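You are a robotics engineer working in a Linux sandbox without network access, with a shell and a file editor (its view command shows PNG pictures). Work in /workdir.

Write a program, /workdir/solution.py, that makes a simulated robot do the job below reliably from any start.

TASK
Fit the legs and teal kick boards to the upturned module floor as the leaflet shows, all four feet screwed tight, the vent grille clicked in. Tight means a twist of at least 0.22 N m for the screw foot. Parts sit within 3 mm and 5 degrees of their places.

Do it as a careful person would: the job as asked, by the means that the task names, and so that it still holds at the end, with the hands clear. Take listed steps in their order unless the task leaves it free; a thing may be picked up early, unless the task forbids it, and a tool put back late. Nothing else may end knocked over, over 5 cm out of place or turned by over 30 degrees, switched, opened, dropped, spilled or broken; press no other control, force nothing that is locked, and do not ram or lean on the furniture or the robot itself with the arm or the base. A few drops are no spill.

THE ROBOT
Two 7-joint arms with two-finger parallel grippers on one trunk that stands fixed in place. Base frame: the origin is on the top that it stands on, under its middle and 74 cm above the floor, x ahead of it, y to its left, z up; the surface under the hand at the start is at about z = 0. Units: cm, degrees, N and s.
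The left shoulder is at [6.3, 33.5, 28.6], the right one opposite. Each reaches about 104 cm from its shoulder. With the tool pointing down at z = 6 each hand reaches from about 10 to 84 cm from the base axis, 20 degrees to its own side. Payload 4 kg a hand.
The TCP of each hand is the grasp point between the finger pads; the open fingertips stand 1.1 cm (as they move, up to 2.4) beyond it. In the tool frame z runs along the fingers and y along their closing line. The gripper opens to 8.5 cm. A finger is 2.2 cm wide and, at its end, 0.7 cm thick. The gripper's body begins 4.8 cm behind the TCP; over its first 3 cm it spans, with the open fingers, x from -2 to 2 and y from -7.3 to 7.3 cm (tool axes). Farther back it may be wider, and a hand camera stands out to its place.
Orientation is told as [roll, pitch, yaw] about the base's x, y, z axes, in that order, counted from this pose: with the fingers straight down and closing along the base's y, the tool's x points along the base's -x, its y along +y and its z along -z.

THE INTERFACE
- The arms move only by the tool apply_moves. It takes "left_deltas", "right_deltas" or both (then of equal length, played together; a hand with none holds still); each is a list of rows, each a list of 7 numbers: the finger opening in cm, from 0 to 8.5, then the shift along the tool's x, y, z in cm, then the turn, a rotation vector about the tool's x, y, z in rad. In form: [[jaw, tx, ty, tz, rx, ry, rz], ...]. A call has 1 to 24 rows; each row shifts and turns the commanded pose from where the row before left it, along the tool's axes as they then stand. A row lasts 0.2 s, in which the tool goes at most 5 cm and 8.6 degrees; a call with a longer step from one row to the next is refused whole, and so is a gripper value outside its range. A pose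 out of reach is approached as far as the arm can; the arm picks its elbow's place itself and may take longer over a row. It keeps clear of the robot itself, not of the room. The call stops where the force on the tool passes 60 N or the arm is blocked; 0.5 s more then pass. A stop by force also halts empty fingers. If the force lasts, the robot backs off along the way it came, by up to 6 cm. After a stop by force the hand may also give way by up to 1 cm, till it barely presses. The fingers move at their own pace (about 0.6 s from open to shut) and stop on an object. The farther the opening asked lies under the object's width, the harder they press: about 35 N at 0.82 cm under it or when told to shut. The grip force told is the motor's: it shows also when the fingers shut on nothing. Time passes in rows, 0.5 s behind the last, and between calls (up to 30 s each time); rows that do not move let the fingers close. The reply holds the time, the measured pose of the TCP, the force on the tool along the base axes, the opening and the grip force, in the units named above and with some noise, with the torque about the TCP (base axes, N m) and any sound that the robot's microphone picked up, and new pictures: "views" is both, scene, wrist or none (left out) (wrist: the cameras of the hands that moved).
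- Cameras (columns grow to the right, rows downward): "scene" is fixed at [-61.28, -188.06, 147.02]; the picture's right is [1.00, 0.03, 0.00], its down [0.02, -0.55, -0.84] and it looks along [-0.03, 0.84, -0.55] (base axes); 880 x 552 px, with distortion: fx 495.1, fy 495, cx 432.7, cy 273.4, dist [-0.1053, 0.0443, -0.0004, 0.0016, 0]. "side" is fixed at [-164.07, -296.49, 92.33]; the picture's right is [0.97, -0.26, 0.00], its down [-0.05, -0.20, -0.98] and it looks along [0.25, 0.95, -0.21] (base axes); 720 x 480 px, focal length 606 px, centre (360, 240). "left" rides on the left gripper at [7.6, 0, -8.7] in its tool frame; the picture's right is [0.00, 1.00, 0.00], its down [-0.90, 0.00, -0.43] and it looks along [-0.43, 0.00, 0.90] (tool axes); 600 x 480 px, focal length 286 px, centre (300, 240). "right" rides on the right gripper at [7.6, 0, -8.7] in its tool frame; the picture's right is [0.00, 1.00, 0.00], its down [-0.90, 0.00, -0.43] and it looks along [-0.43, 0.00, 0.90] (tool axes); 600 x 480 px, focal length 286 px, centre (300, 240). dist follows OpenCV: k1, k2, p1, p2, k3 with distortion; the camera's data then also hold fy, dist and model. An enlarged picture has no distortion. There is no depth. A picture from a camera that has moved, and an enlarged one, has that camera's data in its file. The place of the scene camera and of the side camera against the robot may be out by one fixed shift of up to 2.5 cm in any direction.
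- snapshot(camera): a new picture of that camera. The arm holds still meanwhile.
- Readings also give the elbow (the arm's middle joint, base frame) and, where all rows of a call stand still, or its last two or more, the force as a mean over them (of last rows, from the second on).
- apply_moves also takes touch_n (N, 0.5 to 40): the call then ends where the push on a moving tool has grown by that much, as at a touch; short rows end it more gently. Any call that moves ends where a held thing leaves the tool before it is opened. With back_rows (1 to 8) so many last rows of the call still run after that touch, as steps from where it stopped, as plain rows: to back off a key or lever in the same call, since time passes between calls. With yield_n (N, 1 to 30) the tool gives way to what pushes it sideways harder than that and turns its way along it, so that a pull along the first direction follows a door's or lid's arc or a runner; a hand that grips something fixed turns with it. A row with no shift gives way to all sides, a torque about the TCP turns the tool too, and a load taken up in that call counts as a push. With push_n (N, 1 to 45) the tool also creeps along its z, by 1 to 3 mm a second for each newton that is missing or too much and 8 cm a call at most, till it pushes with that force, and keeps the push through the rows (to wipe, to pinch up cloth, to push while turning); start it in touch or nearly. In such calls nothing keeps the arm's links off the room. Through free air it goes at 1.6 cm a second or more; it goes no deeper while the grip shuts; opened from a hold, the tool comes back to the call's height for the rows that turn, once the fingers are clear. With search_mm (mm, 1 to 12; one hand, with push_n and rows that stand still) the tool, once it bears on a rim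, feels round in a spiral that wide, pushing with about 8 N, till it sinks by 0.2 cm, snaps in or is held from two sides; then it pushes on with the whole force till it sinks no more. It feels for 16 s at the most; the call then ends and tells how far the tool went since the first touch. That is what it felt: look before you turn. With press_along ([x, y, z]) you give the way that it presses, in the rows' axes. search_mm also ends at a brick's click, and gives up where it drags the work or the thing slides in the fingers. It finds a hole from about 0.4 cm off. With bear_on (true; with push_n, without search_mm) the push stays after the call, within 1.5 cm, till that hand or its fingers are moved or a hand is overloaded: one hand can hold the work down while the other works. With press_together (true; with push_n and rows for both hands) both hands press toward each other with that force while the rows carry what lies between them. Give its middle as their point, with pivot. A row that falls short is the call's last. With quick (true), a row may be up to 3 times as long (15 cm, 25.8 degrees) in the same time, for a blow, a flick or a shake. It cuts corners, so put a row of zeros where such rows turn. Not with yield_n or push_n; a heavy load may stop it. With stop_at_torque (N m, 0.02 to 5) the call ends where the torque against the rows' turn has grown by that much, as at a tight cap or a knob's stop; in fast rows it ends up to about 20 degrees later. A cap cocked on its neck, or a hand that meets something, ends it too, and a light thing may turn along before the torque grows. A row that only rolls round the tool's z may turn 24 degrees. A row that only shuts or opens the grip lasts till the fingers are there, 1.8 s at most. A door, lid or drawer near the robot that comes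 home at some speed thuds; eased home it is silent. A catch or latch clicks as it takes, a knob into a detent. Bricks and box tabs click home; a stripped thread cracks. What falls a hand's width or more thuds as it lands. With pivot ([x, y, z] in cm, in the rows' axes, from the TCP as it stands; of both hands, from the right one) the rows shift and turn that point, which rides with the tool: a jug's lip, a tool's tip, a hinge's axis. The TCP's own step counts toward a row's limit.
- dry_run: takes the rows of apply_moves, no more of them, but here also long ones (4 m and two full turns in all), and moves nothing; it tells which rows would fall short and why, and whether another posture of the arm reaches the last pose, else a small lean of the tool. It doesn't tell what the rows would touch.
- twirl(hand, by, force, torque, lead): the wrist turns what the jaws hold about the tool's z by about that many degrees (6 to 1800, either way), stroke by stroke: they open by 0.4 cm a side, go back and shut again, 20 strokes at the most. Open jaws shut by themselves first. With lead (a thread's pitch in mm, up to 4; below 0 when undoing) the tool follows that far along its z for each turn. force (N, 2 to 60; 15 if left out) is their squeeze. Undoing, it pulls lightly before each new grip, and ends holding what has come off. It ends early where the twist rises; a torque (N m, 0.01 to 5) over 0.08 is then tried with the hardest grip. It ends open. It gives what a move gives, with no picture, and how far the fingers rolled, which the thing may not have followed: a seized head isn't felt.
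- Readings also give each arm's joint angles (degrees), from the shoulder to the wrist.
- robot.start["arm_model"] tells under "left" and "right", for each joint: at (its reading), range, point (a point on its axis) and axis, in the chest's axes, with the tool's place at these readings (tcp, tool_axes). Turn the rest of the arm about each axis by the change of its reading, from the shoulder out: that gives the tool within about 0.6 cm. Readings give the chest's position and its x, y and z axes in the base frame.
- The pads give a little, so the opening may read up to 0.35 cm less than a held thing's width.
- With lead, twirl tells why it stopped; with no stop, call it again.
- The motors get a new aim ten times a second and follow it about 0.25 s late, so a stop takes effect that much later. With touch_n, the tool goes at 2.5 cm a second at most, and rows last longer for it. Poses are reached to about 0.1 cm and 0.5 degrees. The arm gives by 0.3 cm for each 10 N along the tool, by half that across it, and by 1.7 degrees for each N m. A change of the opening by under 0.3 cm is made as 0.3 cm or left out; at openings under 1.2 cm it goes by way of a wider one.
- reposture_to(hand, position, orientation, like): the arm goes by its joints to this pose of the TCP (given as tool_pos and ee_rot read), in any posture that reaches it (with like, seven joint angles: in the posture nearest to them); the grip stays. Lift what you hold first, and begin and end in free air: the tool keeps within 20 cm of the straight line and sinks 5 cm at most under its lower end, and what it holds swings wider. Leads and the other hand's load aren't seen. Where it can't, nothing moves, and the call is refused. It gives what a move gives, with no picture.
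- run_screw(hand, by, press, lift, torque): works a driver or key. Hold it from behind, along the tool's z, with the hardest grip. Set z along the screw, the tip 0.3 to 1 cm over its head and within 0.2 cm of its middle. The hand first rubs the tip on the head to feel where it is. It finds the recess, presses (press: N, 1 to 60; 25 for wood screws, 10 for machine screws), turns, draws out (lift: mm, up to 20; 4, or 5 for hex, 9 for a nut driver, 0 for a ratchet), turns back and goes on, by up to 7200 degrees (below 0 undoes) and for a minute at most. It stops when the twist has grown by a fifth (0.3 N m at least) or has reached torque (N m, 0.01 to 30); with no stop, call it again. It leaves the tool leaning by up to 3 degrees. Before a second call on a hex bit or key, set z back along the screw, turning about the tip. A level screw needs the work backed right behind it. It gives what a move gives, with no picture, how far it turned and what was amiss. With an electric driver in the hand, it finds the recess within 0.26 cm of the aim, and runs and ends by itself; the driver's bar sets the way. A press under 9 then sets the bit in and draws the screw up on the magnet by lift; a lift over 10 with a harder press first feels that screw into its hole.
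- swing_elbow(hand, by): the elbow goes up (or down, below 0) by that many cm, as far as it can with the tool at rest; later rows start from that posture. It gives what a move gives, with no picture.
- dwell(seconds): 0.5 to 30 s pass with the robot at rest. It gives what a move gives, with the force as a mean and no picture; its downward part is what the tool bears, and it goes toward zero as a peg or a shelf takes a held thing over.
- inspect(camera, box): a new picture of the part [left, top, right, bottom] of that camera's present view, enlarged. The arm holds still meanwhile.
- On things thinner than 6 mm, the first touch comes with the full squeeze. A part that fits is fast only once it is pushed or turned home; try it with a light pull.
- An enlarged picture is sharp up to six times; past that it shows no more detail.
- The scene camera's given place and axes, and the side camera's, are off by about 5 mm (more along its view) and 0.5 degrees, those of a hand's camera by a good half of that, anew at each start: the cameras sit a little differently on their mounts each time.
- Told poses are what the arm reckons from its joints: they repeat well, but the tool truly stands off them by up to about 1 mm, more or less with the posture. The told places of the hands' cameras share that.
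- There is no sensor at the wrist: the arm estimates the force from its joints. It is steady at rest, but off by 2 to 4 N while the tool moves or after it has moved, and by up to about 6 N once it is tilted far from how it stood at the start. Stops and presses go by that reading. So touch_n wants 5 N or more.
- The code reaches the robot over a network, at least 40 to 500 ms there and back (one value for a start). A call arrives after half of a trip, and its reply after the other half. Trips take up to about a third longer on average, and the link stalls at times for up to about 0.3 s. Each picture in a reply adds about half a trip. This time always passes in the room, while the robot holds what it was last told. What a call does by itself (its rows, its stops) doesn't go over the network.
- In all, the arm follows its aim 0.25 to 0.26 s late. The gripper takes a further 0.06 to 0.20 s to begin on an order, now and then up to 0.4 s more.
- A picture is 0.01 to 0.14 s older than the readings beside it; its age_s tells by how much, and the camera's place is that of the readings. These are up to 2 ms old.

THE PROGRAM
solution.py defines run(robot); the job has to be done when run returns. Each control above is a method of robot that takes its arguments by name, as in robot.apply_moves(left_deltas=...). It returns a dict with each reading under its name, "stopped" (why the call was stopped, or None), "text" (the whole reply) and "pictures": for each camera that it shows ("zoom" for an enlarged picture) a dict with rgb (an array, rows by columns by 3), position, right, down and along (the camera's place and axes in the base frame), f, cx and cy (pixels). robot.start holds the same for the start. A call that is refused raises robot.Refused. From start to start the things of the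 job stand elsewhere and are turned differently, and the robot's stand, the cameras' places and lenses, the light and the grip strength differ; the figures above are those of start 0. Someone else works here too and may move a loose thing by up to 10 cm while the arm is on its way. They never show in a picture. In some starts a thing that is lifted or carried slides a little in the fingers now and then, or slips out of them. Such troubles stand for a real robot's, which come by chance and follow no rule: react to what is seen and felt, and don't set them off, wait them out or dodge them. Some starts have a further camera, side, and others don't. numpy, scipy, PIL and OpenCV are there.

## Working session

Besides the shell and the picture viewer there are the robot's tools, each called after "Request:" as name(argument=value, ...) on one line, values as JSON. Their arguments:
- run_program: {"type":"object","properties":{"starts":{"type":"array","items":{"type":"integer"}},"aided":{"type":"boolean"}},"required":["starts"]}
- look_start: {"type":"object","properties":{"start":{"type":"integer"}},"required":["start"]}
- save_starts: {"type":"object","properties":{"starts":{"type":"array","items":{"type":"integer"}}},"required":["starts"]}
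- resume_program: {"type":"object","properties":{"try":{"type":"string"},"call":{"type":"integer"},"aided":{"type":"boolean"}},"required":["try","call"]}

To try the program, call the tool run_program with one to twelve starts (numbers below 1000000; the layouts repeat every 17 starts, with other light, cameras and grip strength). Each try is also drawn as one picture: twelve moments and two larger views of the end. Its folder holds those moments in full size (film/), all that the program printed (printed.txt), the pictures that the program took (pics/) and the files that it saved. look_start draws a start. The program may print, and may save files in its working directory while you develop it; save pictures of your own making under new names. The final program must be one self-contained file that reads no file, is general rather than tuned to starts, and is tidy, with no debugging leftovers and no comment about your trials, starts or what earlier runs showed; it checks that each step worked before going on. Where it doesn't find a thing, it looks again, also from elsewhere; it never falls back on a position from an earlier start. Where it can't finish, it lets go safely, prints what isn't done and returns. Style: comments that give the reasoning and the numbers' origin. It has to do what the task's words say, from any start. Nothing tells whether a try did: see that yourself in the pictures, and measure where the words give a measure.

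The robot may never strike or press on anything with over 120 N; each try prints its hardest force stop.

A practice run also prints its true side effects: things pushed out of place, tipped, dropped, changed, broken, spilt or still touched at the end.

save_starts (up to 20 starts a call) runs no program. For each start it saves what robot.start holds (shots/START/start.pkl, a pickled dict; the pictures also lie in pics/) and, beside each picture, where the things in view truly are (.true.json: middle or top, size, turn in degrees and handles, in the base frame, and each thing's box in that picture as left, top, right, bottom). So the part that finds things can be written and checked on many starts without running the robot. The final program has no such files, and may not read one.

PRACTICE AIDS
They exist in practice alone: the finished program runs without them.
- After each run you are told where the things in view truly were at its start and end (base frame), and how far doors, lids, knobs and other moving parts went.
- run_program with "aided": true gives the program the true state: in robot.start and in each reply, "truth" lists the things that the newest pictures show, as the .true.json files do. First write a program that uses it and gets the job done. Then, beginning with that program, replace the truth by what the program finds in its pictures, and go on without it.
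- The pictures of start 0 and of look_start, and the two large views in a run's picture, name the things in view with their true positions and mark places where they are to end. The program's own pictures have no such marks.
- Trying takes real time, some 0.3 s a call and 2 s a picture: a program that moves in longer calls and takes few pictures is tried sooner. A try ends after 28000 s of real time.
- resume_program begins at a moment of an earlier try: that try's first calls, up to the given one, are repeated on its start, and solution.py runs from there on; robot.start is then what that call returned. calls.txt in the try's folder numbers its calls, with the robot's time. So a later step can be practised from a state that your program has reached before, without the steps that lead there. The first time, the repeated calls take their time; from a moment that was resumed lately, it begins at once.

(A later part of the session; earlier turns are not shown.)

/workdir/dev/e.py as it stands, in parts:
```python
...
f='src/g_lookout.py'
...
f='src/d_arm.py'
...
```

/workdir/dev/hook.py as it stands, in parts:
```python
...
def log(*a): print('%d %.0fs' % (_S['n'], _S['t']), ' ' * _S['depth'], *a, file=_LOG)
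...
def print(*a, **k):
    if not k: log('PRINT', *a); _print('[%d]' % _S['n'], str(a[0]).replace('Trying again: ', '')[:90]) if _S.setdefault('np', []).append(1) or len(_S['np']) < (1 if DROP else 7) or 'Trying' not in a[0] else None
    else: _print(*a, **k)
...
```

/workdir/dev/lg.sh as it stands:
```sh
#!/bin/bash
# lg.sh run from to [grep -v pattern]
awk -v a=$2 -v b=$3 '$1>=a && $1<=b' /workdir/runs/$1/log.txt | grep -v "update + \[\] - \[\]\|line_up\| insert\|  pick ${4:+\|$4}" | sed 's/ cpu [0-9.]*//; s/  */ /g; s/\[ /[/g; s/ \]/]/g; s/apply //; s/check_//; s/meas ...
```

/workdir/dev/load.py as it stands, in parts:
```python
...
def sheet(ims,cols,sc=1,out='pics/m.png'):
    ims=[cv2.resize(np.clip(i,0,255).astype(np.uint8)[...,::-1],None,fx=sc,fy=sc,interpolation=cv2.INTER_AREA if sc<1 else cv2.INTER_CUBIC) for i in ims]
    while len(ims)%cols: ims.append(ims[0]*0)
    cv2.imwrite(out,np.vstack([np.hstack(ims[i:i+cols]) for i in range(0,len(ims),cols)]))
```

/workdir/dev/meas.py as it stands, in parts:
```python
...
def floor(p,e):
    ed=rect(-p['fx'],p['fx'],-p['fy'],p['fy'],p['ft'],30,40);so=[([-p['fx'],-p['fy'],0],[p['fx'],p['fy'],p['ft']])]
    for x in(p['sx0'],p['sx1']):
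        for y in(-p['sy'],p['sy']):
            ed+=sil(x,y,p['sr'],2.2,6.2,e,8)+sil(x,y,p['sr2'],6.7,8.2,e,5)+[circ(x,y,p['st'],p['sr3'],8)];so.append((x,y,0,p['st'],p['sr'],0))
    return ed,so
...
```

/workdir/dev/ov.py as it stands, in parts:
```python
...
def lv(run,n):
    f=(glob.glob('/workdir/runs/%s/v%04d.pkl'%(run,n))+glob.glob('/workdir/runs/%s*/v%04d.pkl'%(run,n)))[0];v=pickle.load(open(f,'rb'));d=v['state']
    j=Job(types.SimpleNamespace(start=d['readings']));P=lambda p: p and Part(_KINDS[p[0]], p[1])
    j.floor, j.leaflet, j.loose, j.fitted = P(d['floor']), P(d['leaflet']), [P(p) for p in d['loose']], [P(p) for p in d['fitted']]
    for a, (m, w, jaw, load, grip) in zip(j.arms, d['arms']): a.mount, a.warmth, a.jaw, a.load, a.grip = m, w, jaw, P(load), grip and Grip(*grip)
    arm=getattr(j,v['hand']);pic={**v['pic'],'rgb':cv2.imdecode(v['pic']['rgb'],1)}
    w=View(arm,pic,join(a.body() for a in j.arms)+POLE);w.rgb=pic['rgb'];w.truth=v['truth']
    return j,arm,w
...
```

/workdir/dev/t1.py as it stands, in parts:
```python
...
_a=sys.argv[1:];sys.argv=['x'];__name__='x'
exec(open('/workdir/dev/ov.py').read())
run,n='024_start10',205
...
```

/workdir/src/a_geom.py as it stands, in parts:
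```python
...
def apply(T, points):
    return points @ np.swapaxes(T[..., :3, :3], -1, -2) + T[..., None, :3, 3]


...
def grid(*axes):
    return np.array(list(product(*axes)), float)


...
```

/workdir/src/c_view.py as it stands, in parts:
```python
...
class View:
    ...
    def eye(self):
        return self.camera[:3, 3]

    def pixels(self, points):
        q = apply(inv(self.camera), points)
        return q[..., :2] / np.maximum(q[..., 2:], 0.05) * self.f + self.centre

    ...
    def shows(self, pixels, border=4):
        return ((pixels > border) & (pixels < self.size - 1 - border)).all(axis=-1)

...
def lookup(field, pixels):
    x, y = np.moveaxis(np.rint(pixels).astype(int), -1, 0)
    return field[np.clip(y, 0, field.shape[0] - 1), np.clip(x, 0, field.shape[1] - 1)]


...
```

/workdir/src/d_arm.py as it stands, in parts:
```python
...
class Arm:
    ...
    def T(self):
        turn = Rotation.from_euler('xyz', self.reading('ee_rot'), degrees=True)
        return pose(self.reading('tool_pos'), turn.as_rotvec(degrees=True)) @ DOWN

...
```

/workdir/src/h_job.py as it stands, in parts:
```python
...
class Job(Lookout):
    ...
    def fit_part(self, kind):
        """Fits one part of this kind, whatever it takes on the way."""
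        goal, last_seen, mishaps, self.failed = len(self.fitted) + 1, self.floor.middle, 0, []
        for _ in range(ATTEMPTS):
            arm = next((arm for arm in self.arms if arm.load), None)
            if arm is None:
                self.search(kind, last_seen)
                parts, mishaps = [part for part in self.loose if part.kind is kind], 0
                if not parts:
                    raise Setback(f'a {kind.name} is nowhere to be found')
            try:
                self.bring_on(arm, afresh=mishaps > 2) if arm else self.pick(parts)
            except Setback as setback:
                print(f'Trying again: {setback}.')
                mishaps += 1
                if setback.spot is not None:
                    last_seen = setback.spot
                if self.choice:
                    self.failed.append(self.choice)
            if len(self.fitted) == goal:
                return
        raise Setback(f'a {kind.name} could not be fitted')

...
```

```bash
cd /workdir; for s in 200 201 203; do echo == $s; grep -h "PRINT\|INJECT\|recognise\|===" runs/025_start$s/log.txt | sed 's/ cpu [0-9.]*//; s/  */ /g; s/array//g; s/Trying again: //' | cut -c1-120 | uniq -f2 | head -48; done; dev/lg.sh 025_start202 30 90
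```

```text
== 200
33 63s === fit_part leg
41 86s INJECTED DROP leg [38.36 15.53 12.05]
43 90s PRINT the leg slipped out of the fingers.
54 118s recognise leg [39.7 5. 2. ] 3 (([39.67, 4.87, 1.67]), ([ 0. , 0.99, -0.16]))
78 161s === fit_part leg
133 258s INJECTED DROP leg [43.52 10.42 16.02]
135 261s PRINT the leg slipped out of the fingers.
144 284s recognise leg [47.6 8.8 2. ] 3 (([47.66, 8.85, 1.67]), ([ 0. , 0.99, -0.16]))
177 350s PRINT the right hand missed the leg.
312 589s PRINT Not done: a leg could not be fitted; still to be fitted: 1 x leg, 2 x short board, 1 x long board, 4 x fo
== 201
35 76s === fit_part leg
44 102s INJECTED DROP leg [ 41.4 -28.79 11.98]
46 106s PRINT the leg slipped out of the fingers.
55 128s recognise leg [ 41.6 -29.7 2.8] 3 (([ 41.53, -29.67, 2.8 ]), ([ 0., -0., 1.]))
78 173s === fit_part leg
86 186s INJECTED DROP leg [ 36.76 -27.52 11.94]
88 190s PRINT the leg slipped out of the fingers.
97 212s recognise leg [ 37.1 -27.4 2.8] 3 (([ 37.1 , -27.44, 2.8 ]), ([0., 0., 1.]))
119 255s === fit_part leg
127 270s INJECTED DROP leg [ 11.34 -12.08 11.86]
129 274s PRINT the leg slipped out of the fingers.
139 297s recognise leg [ 9.2 -12.5 2.8] 3 (([ 9.14, -12.53, 2.8 ]), ([ 0., -0., 1.]))
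163 354s === fit_part leg
172 372s INJECTED DROP leg [ 19.14 -24.31 11.99]
174 376s PRINT the leg slipped out of the fingers.
182 396s recognise leg [ 11. -16.3 2. ] 2 (([ 10.94, -16.5 , 1.67]), ([-0. , 0.99, -0.16]))
202 441s PRINT the left hand missed the leg.
241 526s recognise leg [ 39. -32. 1.7] 3 (([ 38.98, -32.24, 1.67]), ([-0. , 0.99, -0.16]))
361 750s PRINT the leg slipped out of the fingers.
363 758s PRINT Not done: a leg could not be fitted; still to be fitted: 1 x leg, 2 x short board, 1 x long board, 4 x fo
== 203
38 74s === fit_part leg
47 101s INJECTED DROP leg [ 48.69 -38.25 11.97]
49 104s PRINT the leg slipped out of the fingers.
58 123s recognise leg [ 48.5 -36.7 2.8] 3 (([ 48.48, -36.72, 2.8 ]), ([0., 0., 1.]))
61 132s PRINT the leg is not where it was.
70 152s recognise leg [ 48.9 -42.5 2.8] 3 (([ 48.91, -42.53, 2.8 ]), ([ 0., -0., 1.]))
91 190s === fit_part leg
99 202s INJECTED DROP leg [ 24.95 -24.57 11.84]
101 205s PRINT the leg slipped out of the fingers.
110 224s recognise leg [ 30.8 -25.3 2. ] 3 (([ 30.89, -25.32, 1.67]), ([-0. , 0.99, -0.16]))
133 263s === fit_part leg
141 276s INJECTED DROP leg [ 14.74 -12.4 11.78]
143 279s PRINT the leg slipped out of the fingers.
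154 308s recognise leg [ 11.2 -13. 2.8] 3 (([ 11.23, -13. , 2.8 ]), ([ 0., -0., 1.]))
178 350s === fit_part leg
189 377s INJECTED DROP leg [ 29.41 -24.27 15.6 ]
191 382s PRINT the leg slipped out of the fingers.
200 404s recognise leg [ 29.8 -31.4 2.8] 3 (([ 29.82, -31.42, 2.8 ]), ([0., 0., 1.]))
223 441s === fit_part short board
232 456s INJECTED DROP short board [40.02 11.76 12.49]
234 459s PRINT the short board slipped out of the fingers.
243 478s recognise short board [43.2 11.3 3. ] 3 (([41.78, 12.11, 1.85]), ([-0.09, 1. , 0.03]))
246 491s PRINT the short board is not where it was.
256 513s recognise short board [33.5 16.3 3. ] 3 (([34.48, 15.88, 3.51]), ([-0. , -0.13, 0.99]))
277 553s === fit_part short board
316 625s === fit_part long board
324 636s INJECTED DROP long board [38.43 19.19 14.09]
325 639s PRINT the long board slipped out of the fingers.
334 657s recognise long board [42.4 29.6 3. ] 3 (([40.6 , 33.48, 3.8 ]), ([-0. , -0.72, 0.69]))
357 701s === fit_part foot
367 723s INJECTED DROP foot [45.34 -5.84 14.08]
369 727s PRINT the foot slipped out of the fingers.
380 762s recognise foot [45.1 -5.5 1. ] 3 (([45.14, -5.58, 1.05]), ([-0., 0., 1.]))
387 779s PRINT the foot slipped out of the fingers.
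397 807s recognise foot [48.1 1.4 2. ] 3 (([48.13, 1.27, 2.08]), ([ 0., 1., -0.]))
429 1040s === fit_part foot
439 1065s INJECTED DROP foot [ 42.02 -10.1 14.04]
441 1070s PRINT the foot slipped out of the fingers.
447 1090s recognise foot [ 49.6 -10.9 1. ] 1 (([ 49.79, -10.73, 1.05]), ([-0., 0., -1.]))
497 1358s === fit_part foot
506 1378s INJECTED DROP foot [ 49.79 -10.86 16.42]
508 1383s PRINT the foot slipped out of the fingers.
517 1407s recognise foot [ 49.5 -11.1 1.1] 2 (([ 49.52, -10.97, 1.05]), ([ 0., -0., -1.]))
554 1481s PRINT the foot slipped out of the fingers.
566 1509s recognise foot [ 28.3 -28.4 1. ] 3 (([ 28.26, -28.39, 1.05]), ([ 0., -0., 1.]))
596 1753s === fit_part foot
605 1773s INJECTED DROP foot [ 42.89 -16.91 15.65]
607 1778s PRINT the foot slipped out of the fingers.
30 52s travel l [32. -25.39 22.] [-66. 50. 44. -0. 85. 24.] [60. 52. -17. 44. 13. 86. 18.]
32 56s travel l [32. -2.39 30.] [-54. 19. 85. -0. 76. 36.] [39. 20. -20. 84. 7. 77. 30.]
33 56s update + [('short board', [18.8, 0.6, 2.9], 1.0), ('short board', [41.3, 1.2, 2.9], 1.0), ('grille', [6.6, -54.9, 1.9], 1.0), ('leg', [43.6, -54.7, 2.8], 1.0), ('leg', [31.8, -54.3, 2.8], 1.0),
33 56s === fit_part leg
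33 56s choose [36.46 -45.42 2.8] right grip [0. 0. 4.99] [0. 0. -1.] q [-22. 30. 128. -0. 22. -7.]
34 67s travel l [28. 22.99 32.] [-24. -9. 112. -0. 76. 37.] [16. -9. -6. 112. -1. 76. 39.]
36 70s travel r [36.46 -45.42 10.99] [-22. 21. 124. -1. 34. -6.] [12. 26. 45. 126. -28. 39. 38.]
37 71s confirm 0.80 [-0.02 0.07 -0.]
39 74s . r 9 {'touch_n': 10.0} [36.48 -45.31 5.01] F [0. 0.4 1.1] w 4.59 
42 77s hold m 0.63 d [-0.1 0.02 -0.02] [0.44 -0.02 -0.] at [36.3 -45.39 10.77]
42 77s INJECTED DROP leg [39.52 -19.36 11.58]
43 80s . r 10 {} [38.25 -15.39 16.58] F [1.8 0.2 0.3] w 3.84 heard: thud
44 81s PRINT Trying again: the leg slipped out of the fingers.
45 84s travel r [38.18 -15.49 26.] [29. 11. 104. 0. 66. 74.] [72. 14. 55. 105. -13. 67. -58.]
47 88s travel r [38.18 -15.49 26.] [29. 11. 104. -0. 65. -17.] [59. 12. 37. 105. -8. 66. 26.]
49 92s travel r [38.18 -15.49 26.] [29. 11. 104. -0. 66. 74.] [73. 14. 56. 105. -13. 67. -58.]
52 100s . r swing 0 {'by': 20} [27.93 -72.94 32.11] F [-0.2 0.7 1.1] w 8.53 
52 100s travel r [28. -73.01 32.] [-61. 20. 79. -0. 81. 74.] [-38. 22. 34. 80. -12. 82. -62.]
53 102s travel l [47.85 33.98 13.22] [-20. 30. 113. 43. 47. 55.] [18. 30. -2. 113. 44. 48. 54.]
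54 104s recognise leg [49.8 40.1 2.] 1 None
55 107s travel l [28. 22.99 32.] [-25. -9. 112. 0. 77. 54.] [15. -9. -8. 112. -1. 77. 57.]
56 112s travel r [32. -15.01 26.] [35. 4. 111. 0. 64. -11.] [16. 5. -20. 111. 2. 64. 8.]
59 121s . r swing 0 {'by': 20} [-9.19 -22.94 13.1] F [-0.9 -0.7 -1.1] w 8.53 
59 121s travel r [-9.16 -22.86 13.22] [126. 23. 129. 14. 57. 14.] [-40. -24. -156. 128. -19. 61. -0.]
62 132s recognise leg [-8. -29.2 2.] 1 None
65 143s . r swing 0 {'by': 20} [48.03 -14.98 25.97] F [0.7 0.1 0.6] w 8.53 
65 143s travel r [48. -15.01 26.] [23. 23. 87. 0. 71. 113.] [4. 26. -29. 86. 12. 72. -124.]
67 149s travel r [32. -35.01 26.] [-4. -3. 119. -0. 64. -49.] [-57. -3. -49. 118. -3. 64. 54.]
69 152s travel r [28. -73.01 32.] [-61. 21. 79. 0. 81. -49.] [-76. 22. -21. 78. 8. 82. 42.]
70 154s travel l [32. 4.99 26.] [-47. 13. 101. 0. 66. 42.] [31. 14. -20. 100. 5. 66. 37.]
73 162s . l swing 0 {'by': 20} [-10.34 20.22 14.52] F [-0.9 0.8 -1.] w 8.53 
73 162s travel l [-10.39 20.16 14.52] [-143. 14. 129. 1. 52. 2.] [-5. -18. -135. 128. -10. 54. 22.]
76 167s . l swing 0 {'by': 20} [-7.08 18.72 14.46] F [-2.1 0.8 -0.5] w 8.53 
76 167s travel l [-7.07 18.75 14.52] [-118. 10. 135. -12. 48. -28.] [-27. -14. -132. 134. -21. 52. -10.]
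77 168s recognise leg [-7.6 22.1 2.] 2 None
81 189s . l 11 {} [68.26 19.75 16.44] F [-6.2 3.4 -0.2] w 8.43 stopped in row 7 (left hand): the arm was blocked (hand on something outside); the commanded pose is now the m stops so far: 1
82 191s . l 11 {} [52.37 17.61 28.16] F [-0.6 0.9 -0.9] w 8.53 stopped in row 7 (left hand): the arm was blocked; the commanded pose is now the measured one the left upper arm leant on something, up t
83 192s . l 6 {} [50.49 16.91 28.42] F [-1.7 1. 1.3] w 8.53 stopped in row 2 (left hand): the arm was blocked; the commanded pose is now the measured one the left upper arm leant on something, up to 4
83 192s PRINT Not done: the left hand did not get there (stopped in row 7 (left hand): the arm was blocked; the commanded pose is now the measured one); still to be fitted: 4 x leg, 2 x short board, 1
83 192s END
```

```bash
cd /workdir && grep "^8[123] " runs/025_start202/log.txt | cut -c1-420; cat runs/025_start202/printed.txt | tail -5; python dev/ov.py 025_start202 46 48 50 57 cols=2
```

```text
81 189s   . l apply 11 {} [68.26 19.75 16.44] F [-6.2  3.4 -0.2] w 8.43 stopped in row 7 (left hand): the arm was blocked (hand on something outside); the commanded pose is now the m stops so far: 1
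82 191s   . l apply 11 {} [52.37 17.61 28.16] F [-0.6  0.9 -0.9] w 8.53 stopped in row 7 (left hand): the arm was blocked; the commanded pose is now the measured one the left upper arm leant on something, up to 14 N | stops so far: 2
83 192s   . l apply 6 {} [50.49 16.91 28.42] F [-1.7  1.   1.3] w 8.53 stopped in row 2 (left hand): the arm was blocked; the commanded pose is now the measured one the left upper arm leant on something, up to 45 N | hardest press of base, trunk or arm so far: 34 N | stops so far: 3
83 192s  PRINT Not done: the left hand did not get there (stopped in row 7 (left hand): the arm was blocked; the commanded pose is now the measured one); still to be fitted: 4 x leg, 2 x short board, 1 x long board, 4 x foot, 1 x grille
83 192s  END
[83] Not done: the left hand did not get there (stopped in row 7 (left hand): the arm was block
```

View /workdir/pics/m.png

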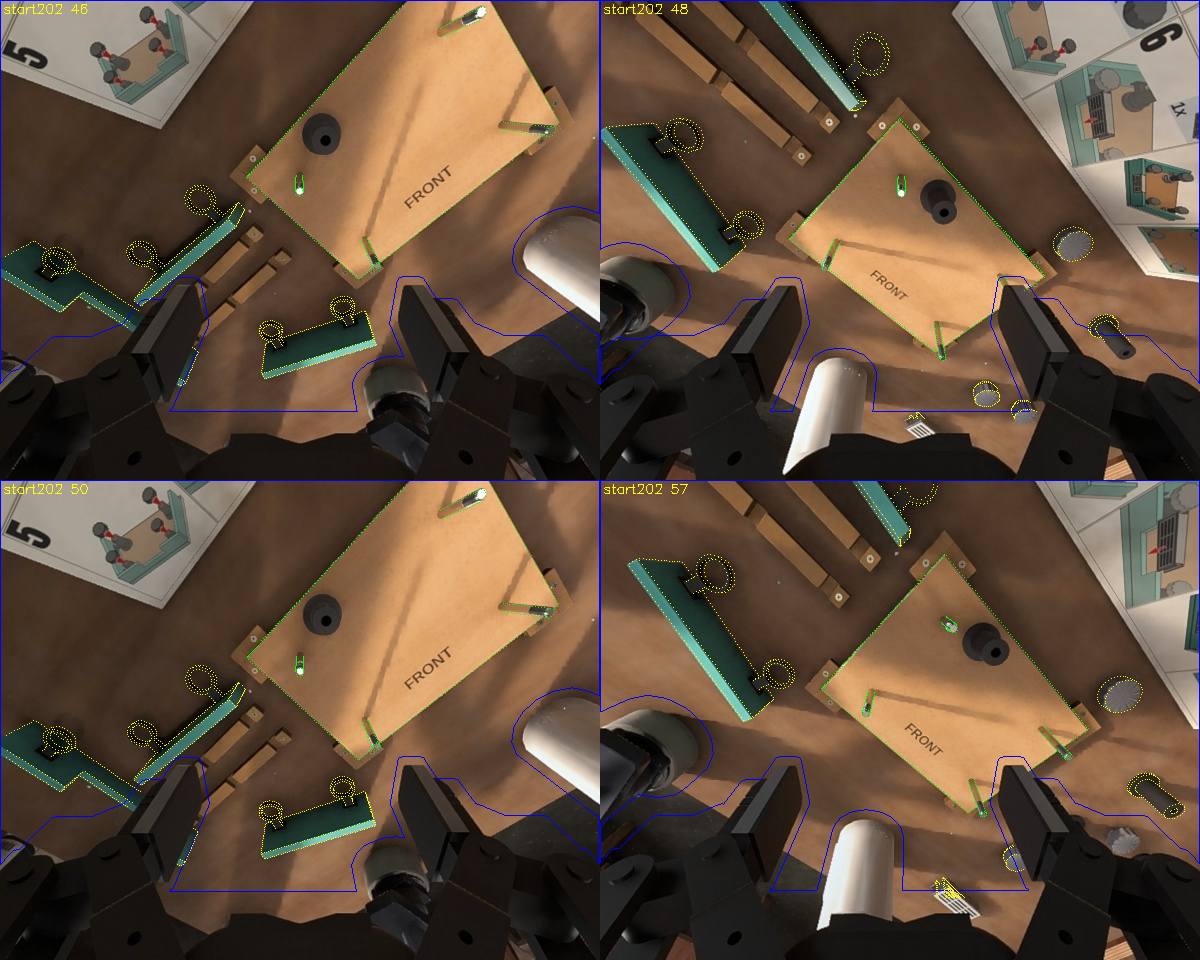

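View /workdir/runs/025_start202/film.png

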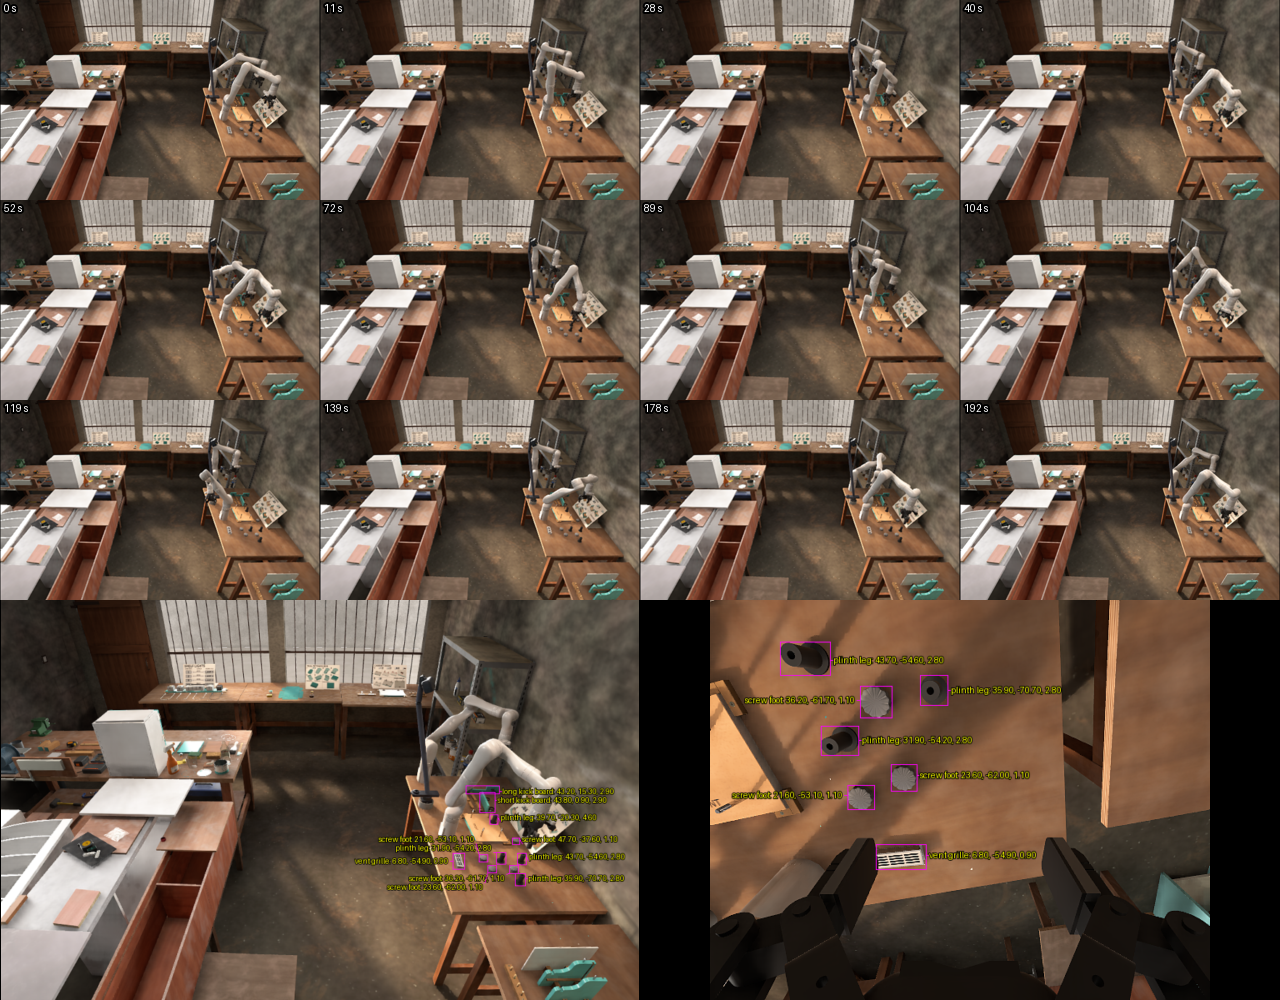

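```bash
cd /workdir && cat > dev/mosaic.py <<'E'
import sys
_a=sys.argv[1:];sys.argv=['x'];__name__='x'
exec(open('/workdir/dev/ov.py').read())
ims=[]
for run in _a:
    ns=sorted(int(f[-8:-4]) for f in glob.glob('runs/%s/v*.pkl'%run))[:32]
    L=[lv(run,n) for n in ns];fy=L[-1][0].floor.T[1,3]
    xs=np.arange(100,-30,-.25);ys=fy+np.arange(90,-90,-.25);P=grid(xs,ys,[0]);best=np.full(len(P),1e9);im=np.zeros((len(P),3))
    for j,a,v in L:
        px=v.pixels(P);d=norm(P-v.eye,axis=1)/v.eye[2];ok=v.shows(px)&lookup(v.free,px)&(d<best)&(apply(inv(v.camera),P)[:,2]>1)
        im[ok]=lookup(v.rgb,px[ok]);best[ok]=d[ok]
    im=np.uint8(im.reshape(len(xs),len(ys),3)).copy()
    for x in range(-20,100,20): cv2.putText(im,'-%d'%x if 0 else 'x%d _'%x,(0,int((100-x)*4)),0,.4,(0,255,0))
    for y in range(-80,90,20): cv2.putText(im,'|%d'%y,(int((90-y)*4),12),0,.4,(0,255,0))
    cv2.putText(im,'fy %.0f'%fy,(600,500),0,.6,(0,255,0))
    ims.append(im)
sheet(ims,2)
E
python dev/mosaic.py 025_start202 025_start200 025_start201 025_start203
```

```text
(no output)
```

View /workdir/pics/m.png

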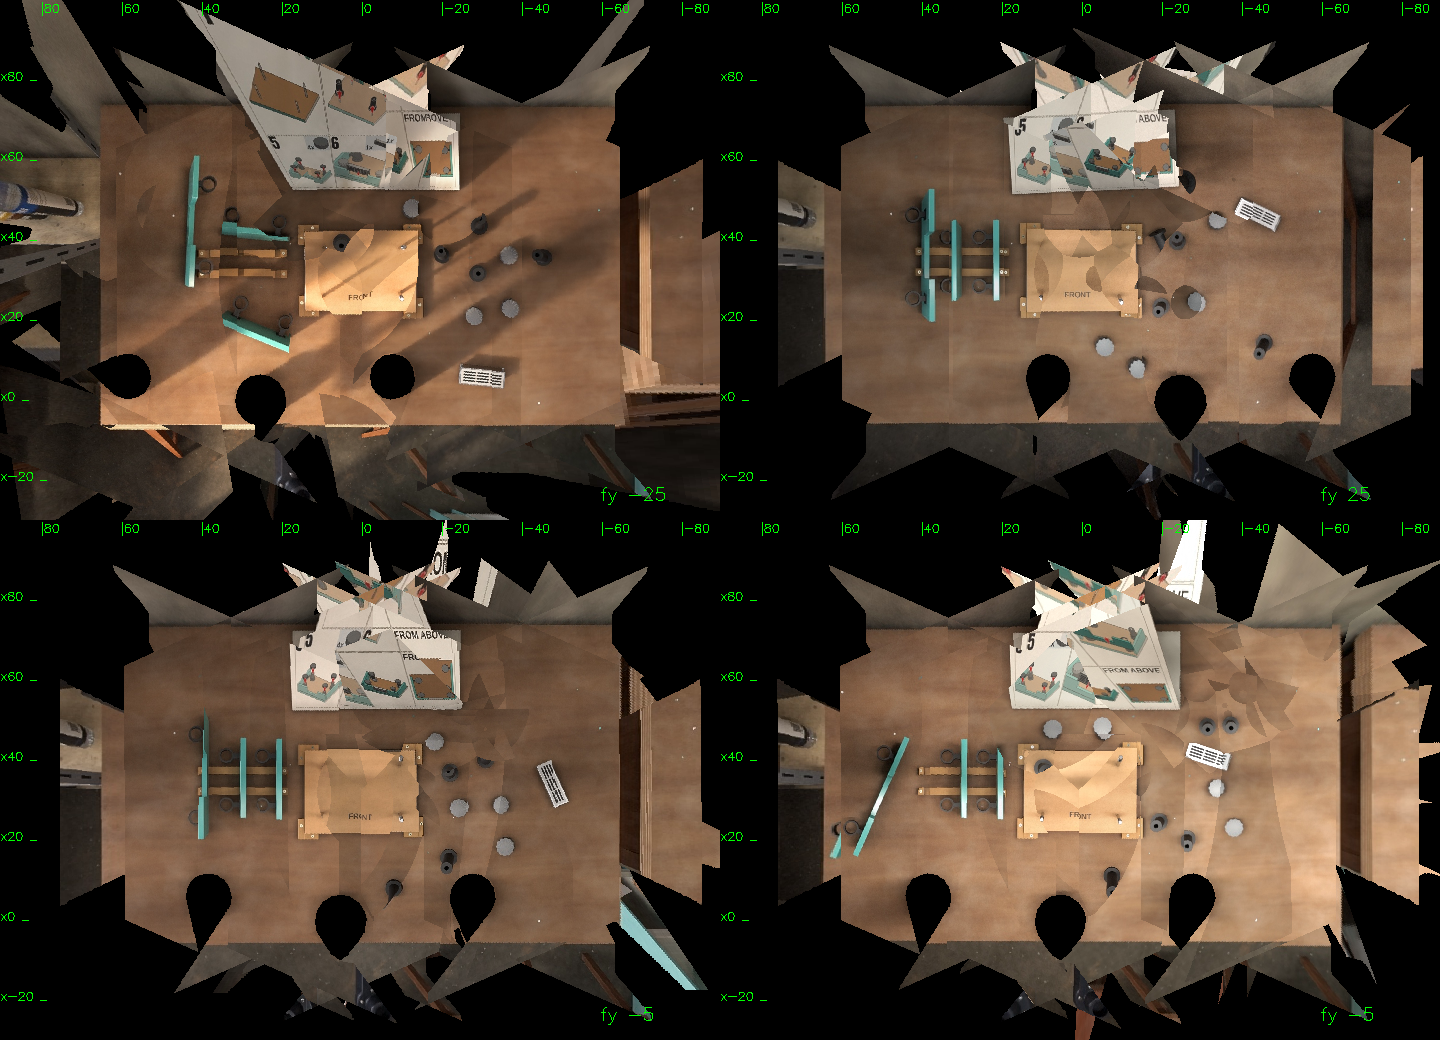

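```bash
cd /workdir && python - <<'E'
import re,glob,numpy as np
R=[]
for f in glob.glob('runs/02[345]*/log.txt'):
    for l in open(f):
        if ' travel ' in l:
            g=[np.array(x.split(),float) for x in re.findall(r'\[([^\]]*)\]',l)]
            R.append((abs(g[2][2]),f[5:17],l.split()[0],g[0],g[1][:2],g[2][:3]))
R.sort(key=lambda r:-r[0]);print(len(R),np.percentile([r[0] for r in R],[50,90,97,99]))
for r in R[:16]: print(*r[1:])
E
W=170 dev/lg.sh 025_start200 144 215 "floor\|\. [lr] [0-9]"
```

```text
731 [14.  32.  43.  51.8]
025_start202 59 [ -9.16 -22.86  13.22] [126.  23.] [ -40.  -24. -156.]
025_start202 73 [-10.39  20.16  14.52] [-143.   14.] [  -5.  -18. -135.]
025_start202 76 [-7.07 18.75 14.52] [-118.   10.] [ -27.  -14. -132.]
025_start203 153 [ 11.22 -12.97  15.76] [75.  0.] [ -35.   -6. -101.]
023_start7/l 34 [32.   14.96 22.  ] [-35.   7.] [-12.  14. -56.]
025_start202 49 [ 38.18 -15.49  26.  ] [29. 11.] [73. 14. 56.]
025_start202 45 [ 38.18 -15.49  26.  ] [29. 11.] [72. 14. 55.]
023_start13/ 390 [28.   73.06 32.  ] [61. 20.] [-28.  25.  53.]
025_start202 67 [ 32.   -35.01  26.  ] [-4. -3.] [-57.  -3. -49.]
025_start201 19 [32.   -5.22 22.  ] [47. 15.] [ 11.  22. -48.]
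024_start10/ 196 [ 28.   -53.13  32.  ] [-42.  -1.] [ 7. -3. 48.]
025_start203 155 [ 28.   -52.95  32.  ] [-43.  -1.] [-92.   0. -48.]
023_start7/l 31 [32.   14.96 19.  ] [-34.  10.] [ -4.  16. -47.]
023_start10/ 6 [30. 18. 32.] [-32.  -3.] [84. -7. 47.]
025_start201 138 [  2.91 -14.06  14.02] [140.  15.] [103.  21. -46.]
023_start2/l 251 [38.34 34.48 14.39] [ 2. 16.] [34. 20. 46.]
144 284s recognise leg [47.6 8.8 2.] 3 (array([47.66, 8.85, 1.67]), array([0. , 0.99, -0.16]))
144 284s choose [47.66 8.85 1.67] left grip [-1.4 0. 2.63] [0.97 0. 0.26] q [-34. 43. 101. 10. 35. 95.]
146 292s travel l [47.23 8.45 9.04] [-34. 37. 99. 8. 44. 96.] [20. 39. -22. 98. 27. 47. 80.]
147 293s confirm 0.92 [-0.02 -0.01 -0.]
149 296s . l 9 {'touch_n': 10.0} [47.65 8.92 3.06] F [1.7 -0.2 -0.1] w 4.64 
152 299s hold m 0.87 d [0.08 0.01 -0.03] [-0.03 -0.08 -0.13] at [47.59 8.79 9.66]
152 299s useful_place left
152 299s choose [35. 0. 1.67] left grip [-1.4 0. 1.63] [0.97 0. 0.26] q [-50. 44. 99. 2. 43. 9.]
152 299s set_down left 
153 304s travel l [34.95 0.12 11.05] [-50. 35. 98. 2. 53. 10.] [43. 35. -10. 98. 8. 53. 3.]
154 305s hold m 0.86 d [0.02 -0.02 0.01] [0. -0.01 0.] at [35.03 0. 9.65]
155 308s . l 12 {'touch_n': 12.0} [34.95 0.11 5.01] F [-0.3 0.2 -0.1] w 2.4 
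156 310s . l 8 {'touch_n': 8.0} [34.98 0.13 3.09] F [1.1 0.2 2.5] w 2.4 
158 313s choose [35. 0. 1.67] left grip [-1.19 0. 2.] [1. 0. 0.] q [-47. 38. 116. -6. 18. 19.]
160 318s travel l [34.83 0.29 8.9] [-47. 30. 115. -5. 27. 17.] [40. 30. -10. 115. 7. 27. 6.]
161 319s confirm 0.89 [0.04 -0. -0.]
163 323s . l 9 {'touch_n': 10.0} [35.36 -0.53 2.91] F [1. 1.1 0.5] w 4.61 
166 326s hold m 0.80 d [-0. -0.01 -0.07] [-0. -0.01 0.02] at [35.05 0.04 9.69]
166 326s pass_over left 
167 331s travel l [39.49 -9.03 34.01] [-18. 37. 94. -73. 87. -22.] [7. 38. -18. 93. -67. 78. -25.]
170 337s . r swing 0 {'by': 20} [33.1 -13.28 40.07] F [1. 1.9 -2.4] w 4.61 
170 337s travel r [33.13 -13.31 40.07] [44. -31. 131. -17. 30. -12.] [60. -32. 7. 131. 34. 35. -6.]
172 339s hold m 0.69 d [-0.09 -0.02 0.2] [0. -0.18 0.15] at [38.48 -10.12 34.45]
174 343s . r 9 {'touch_n': 10.0} [36.92 -10.88 36.34] F [0.3 1.7 -1.5] w 4.61 
177 350s PRINT Trying again: the right hand missed the leg.
177 350s useful_place left
177 350s choose [35. 0. 1.67] left grip [-1.4 0. 1.63] [0.97 0. 0.26] q [-50. 44. 99. 2. 43. 9.]
177 350s set_down left 
178 354s travel r [28. -23.06 32.] [25. -9. 112. -0. 77. -15.] [60. -11. 29. 113. 6. 77. 7.]
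179 358s travel l [35.31 -0.59 11.12] [-48. 28. 112. -4. 31. 16.] [40. 28. -11. 112. 6. 31. 6.]
180 359s hold m 0.81 d [0.07 0.02 -0.17] [0. 0.17 -0.13] at [34.83 -0.05 9.88]
181 362s . l 13 {'touch_n': 12.0} [35.33 -0.63 4.93] F [0.8 1.1 1.] w 2.4 
182 365s . l 9 {'touch_n': 8.0} [35.31 -0.6 3.01] F [-0.5 0.7 0.] w 2.4 
184 367s choose [35. 0. 1.67] right grip [-1.19 0. 2.] [1. 0. 0.] q [54. 42. 105. -14. 38. 125.]
185 376s travel l [28. 72.94 32.] [61. 20. 79. 0. 81. 16.] [-42. 21. 30. 80. -10. 82. 26.]
187 380s travel r [34.83 0.29 8.9] [55. 36. 102. -11. 47. 123.] [75. 38. 31. 102. -13. 47. -100.]
188 381s confirm 0.92 [0.05 -0.08 -0.]
190 385s . r 9 {'touch_n': 10.0} [35.37 -0.64 2.97] F [1.2 0.7 -2.2] w 4.64 
193 388s hold m 0.78 d [-0.04 -0.07 -0.02] [-0. 0.37 -0.05] at [35.06 -0.03 9.7]
193 388s useful_place right
193 388s choose [35. 0. 1.67] right grip [-1.4 0. 1.63] [0.97 0. 0.26] q [50. 44. 99. -2. 43. -9.]
193 388s set_down right 
194 393s travel r [35.39 0.53 10.96] [48. 28. 112. 3. 32. -15.] [46. 28. -2. 112. -1. 31. 13.]
195 394s hold m 0.83 d [0.03 0.02 0.03] [-0. 0.24 -0.08] at [35.07 0.01 9.65]
196 397s . r 12 {'touch_n': 12.0} [35.33 0.57 5.] F [1.9 0. -1.8] w 2.4 
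197 400s . r 9 {'touch_n': 8.0} [35.36 0.57 2.96] F [0.4 0.5 -0.5] w 2.4 
199 402s choose [35. 0. 1.67] right grip [-1.19 0. 2.] [1. 0. 0.] q [47. 38. 116. 6. 18. -19.]
201 406s travel r [34.83 -0.29 8.9] [47. 30. 115. 5. 27. -16.] [45. 30. -2. 115. -2. 27. 14.]
202 407s confirm 0.96 [0.01 0.09 -0.]
204 411s . r 9 {'touch_n': 10.0} [35.32 0.65 3.] F [2.3 -0.2 0.7] w 4.61 
207 414s hold m 0.83 d [-0.03 -0.04 0.05] [0. -0.09 -0.45] at [34.97 0.12 9.63]
207 414s useful_place right
207 414s choose [35. 0. 1.67] right grip [-1.4 0. 1.63] [0.97 0. 0.26] q [50. 44. 99. -2. 43. -9.]
207 414s set_down right 
208 416s travel r [35.35 0.51 11.02] [47. 28. 112. 4. 31. -15.] [46. 28. -2. 112. -2. 31. 14.]
209 417s hold m 0.85 d [-0.01 -0.01 0.01] [0. -0.03 -0.09] at [35. -0.01 9.68]
210 421s . r 13 {'touch_n': 12.0} [35.38 0.6 4.98] F [0.9 1.1 -0.6] w 2.4 
211 423s . r 8 {'touch_n': 8.0} [35.41 0.59 3.02] F [2.1 0.2 -0.4] w 2.4 
213 425s choose [35. 0. 1.67] right grip [-1.19 0. 2.] [1. 0. 0.] q [47. 38. 116. 6. 18. -19.]
215 429s travel r [34.83 -0.29 8.9] [47. 29. 115. 5. 27. -17.] [44. 30. -3. 115. -1. 26. 13.]
```

```bash
cd /workdir && grep -n "^17[3-7]\b" runs/025_start200/calls.txt | cut -c1-250; python dev/ov.py 025_start200 171 172 025_start201 2>/dev/null; python dev/ov.py 025_start20 0:171 0:172 1:196 1:197 crop=150,100,450,400 sc=1.5 cols=4; W=170 dev/lg.sh 025_start201 182 215 "floor\|\. [lr] [0-9]"
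```

```text
173:173 340.1 s apply_moves
174:174 342.6 s apply_moves
175:175 348.2 s apply_moves
176:176 349.3 s apply_moves
177:177 350.3 s apply_moves
182 396s recognise leg [11. -16.3 2.] 2 (array([10.94, -16.5 , 1.67]), array([-0. , 0.99, -0.16]))
182 396s choose [10.94 -16.5 1.67] right grip [-1.4 0. 1.63] [0.97 0. 0.26] q [65. 32. 141. 14. 22. -64.]
184 405s travel r [12.06 -14.32 8.96] [64. 22. 136. 8. 38. -58.] [73. 22. 12. 136. -14. 39. 65.]
185 406s confirm 0.97 [0.1 0.04 -0.]
187 410s . r 9 {'touch_n': 10.0} [11.03 -15.44 3.09] F [-1.1 0.3 0.5] w 4.64 
190 414s hold m 0.86 d [0.05 -0.01 -0.05] [-0.05 -0.33 -0.2] at [11.07 -16.39 9.62]
190 414s pass_over right 
192 421s travel r [31.8 9.31 34.06] [22. 34. 104. 75. 87. 27.] [42. 36. 30. 105. -83. 103. -24.]
195 426s . l swing 0 {'by': 20} [26.45 14.35 40.71] F [2.3 2.8 -0.1] w 4.56 
195 426s travel l [26.47 14.31 40.69] [-48. -37. 125. 7. 48. 12.] [24. -37. -5. 125. -14. 50. 38.]
197 429s hold m 0.75 d [-0.03 0.01 0.07] [-0.09 -0.02 -0.33] at [30.71 10.8 34.4]
199 433s . l 9 {'touch_n': 10.0} [29.45 11.62 36.37] F [1.6 0.2 0.2] w 4.56 
202 441s PRINT Trying again: the left hand missed the leg.
202 441s pass_over right 
203 444s travel l [28. 43.04 32.] [25. -9. 112. -0. 77. 6.] [-18. -9. 6. 112. 1. 77. 5.]
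204 445s travel r [31.85 9.25 34.05] [21. 33. 105. 76. 87. 27.] [41. 36. 30. 106. -83. 103. -24.]
207 451s . l swing 0 {'by': 20} [26.58 14.38 40.59] F [2.1 1.4 -1.3] w 4.6 
207 451s travel l [26.47 14.31 40.69] [-47. -36. 125. 6. 48. 13.] [22. -37. -6. 125. -16. 50. 39.]
209 453s hold m 0.80 d [0. -0.01 0.01] [-0. 0.01 -0.01] at [30.79 10.7 34.48]
211 457s . l 9 {'touch_n': 10.0} [29.62 11.55 36.42] F [0.8 1.5 0.] w 4.6 
214 466s PRINT Trying again: the left hand missed the leg.
214 466s pass_over right 
215 469s travel l [28. 43.04 32.] [25. -9. 112. -0. 77. 15.] [-15. -9. 8. 112. 1. 77. 14.]
```

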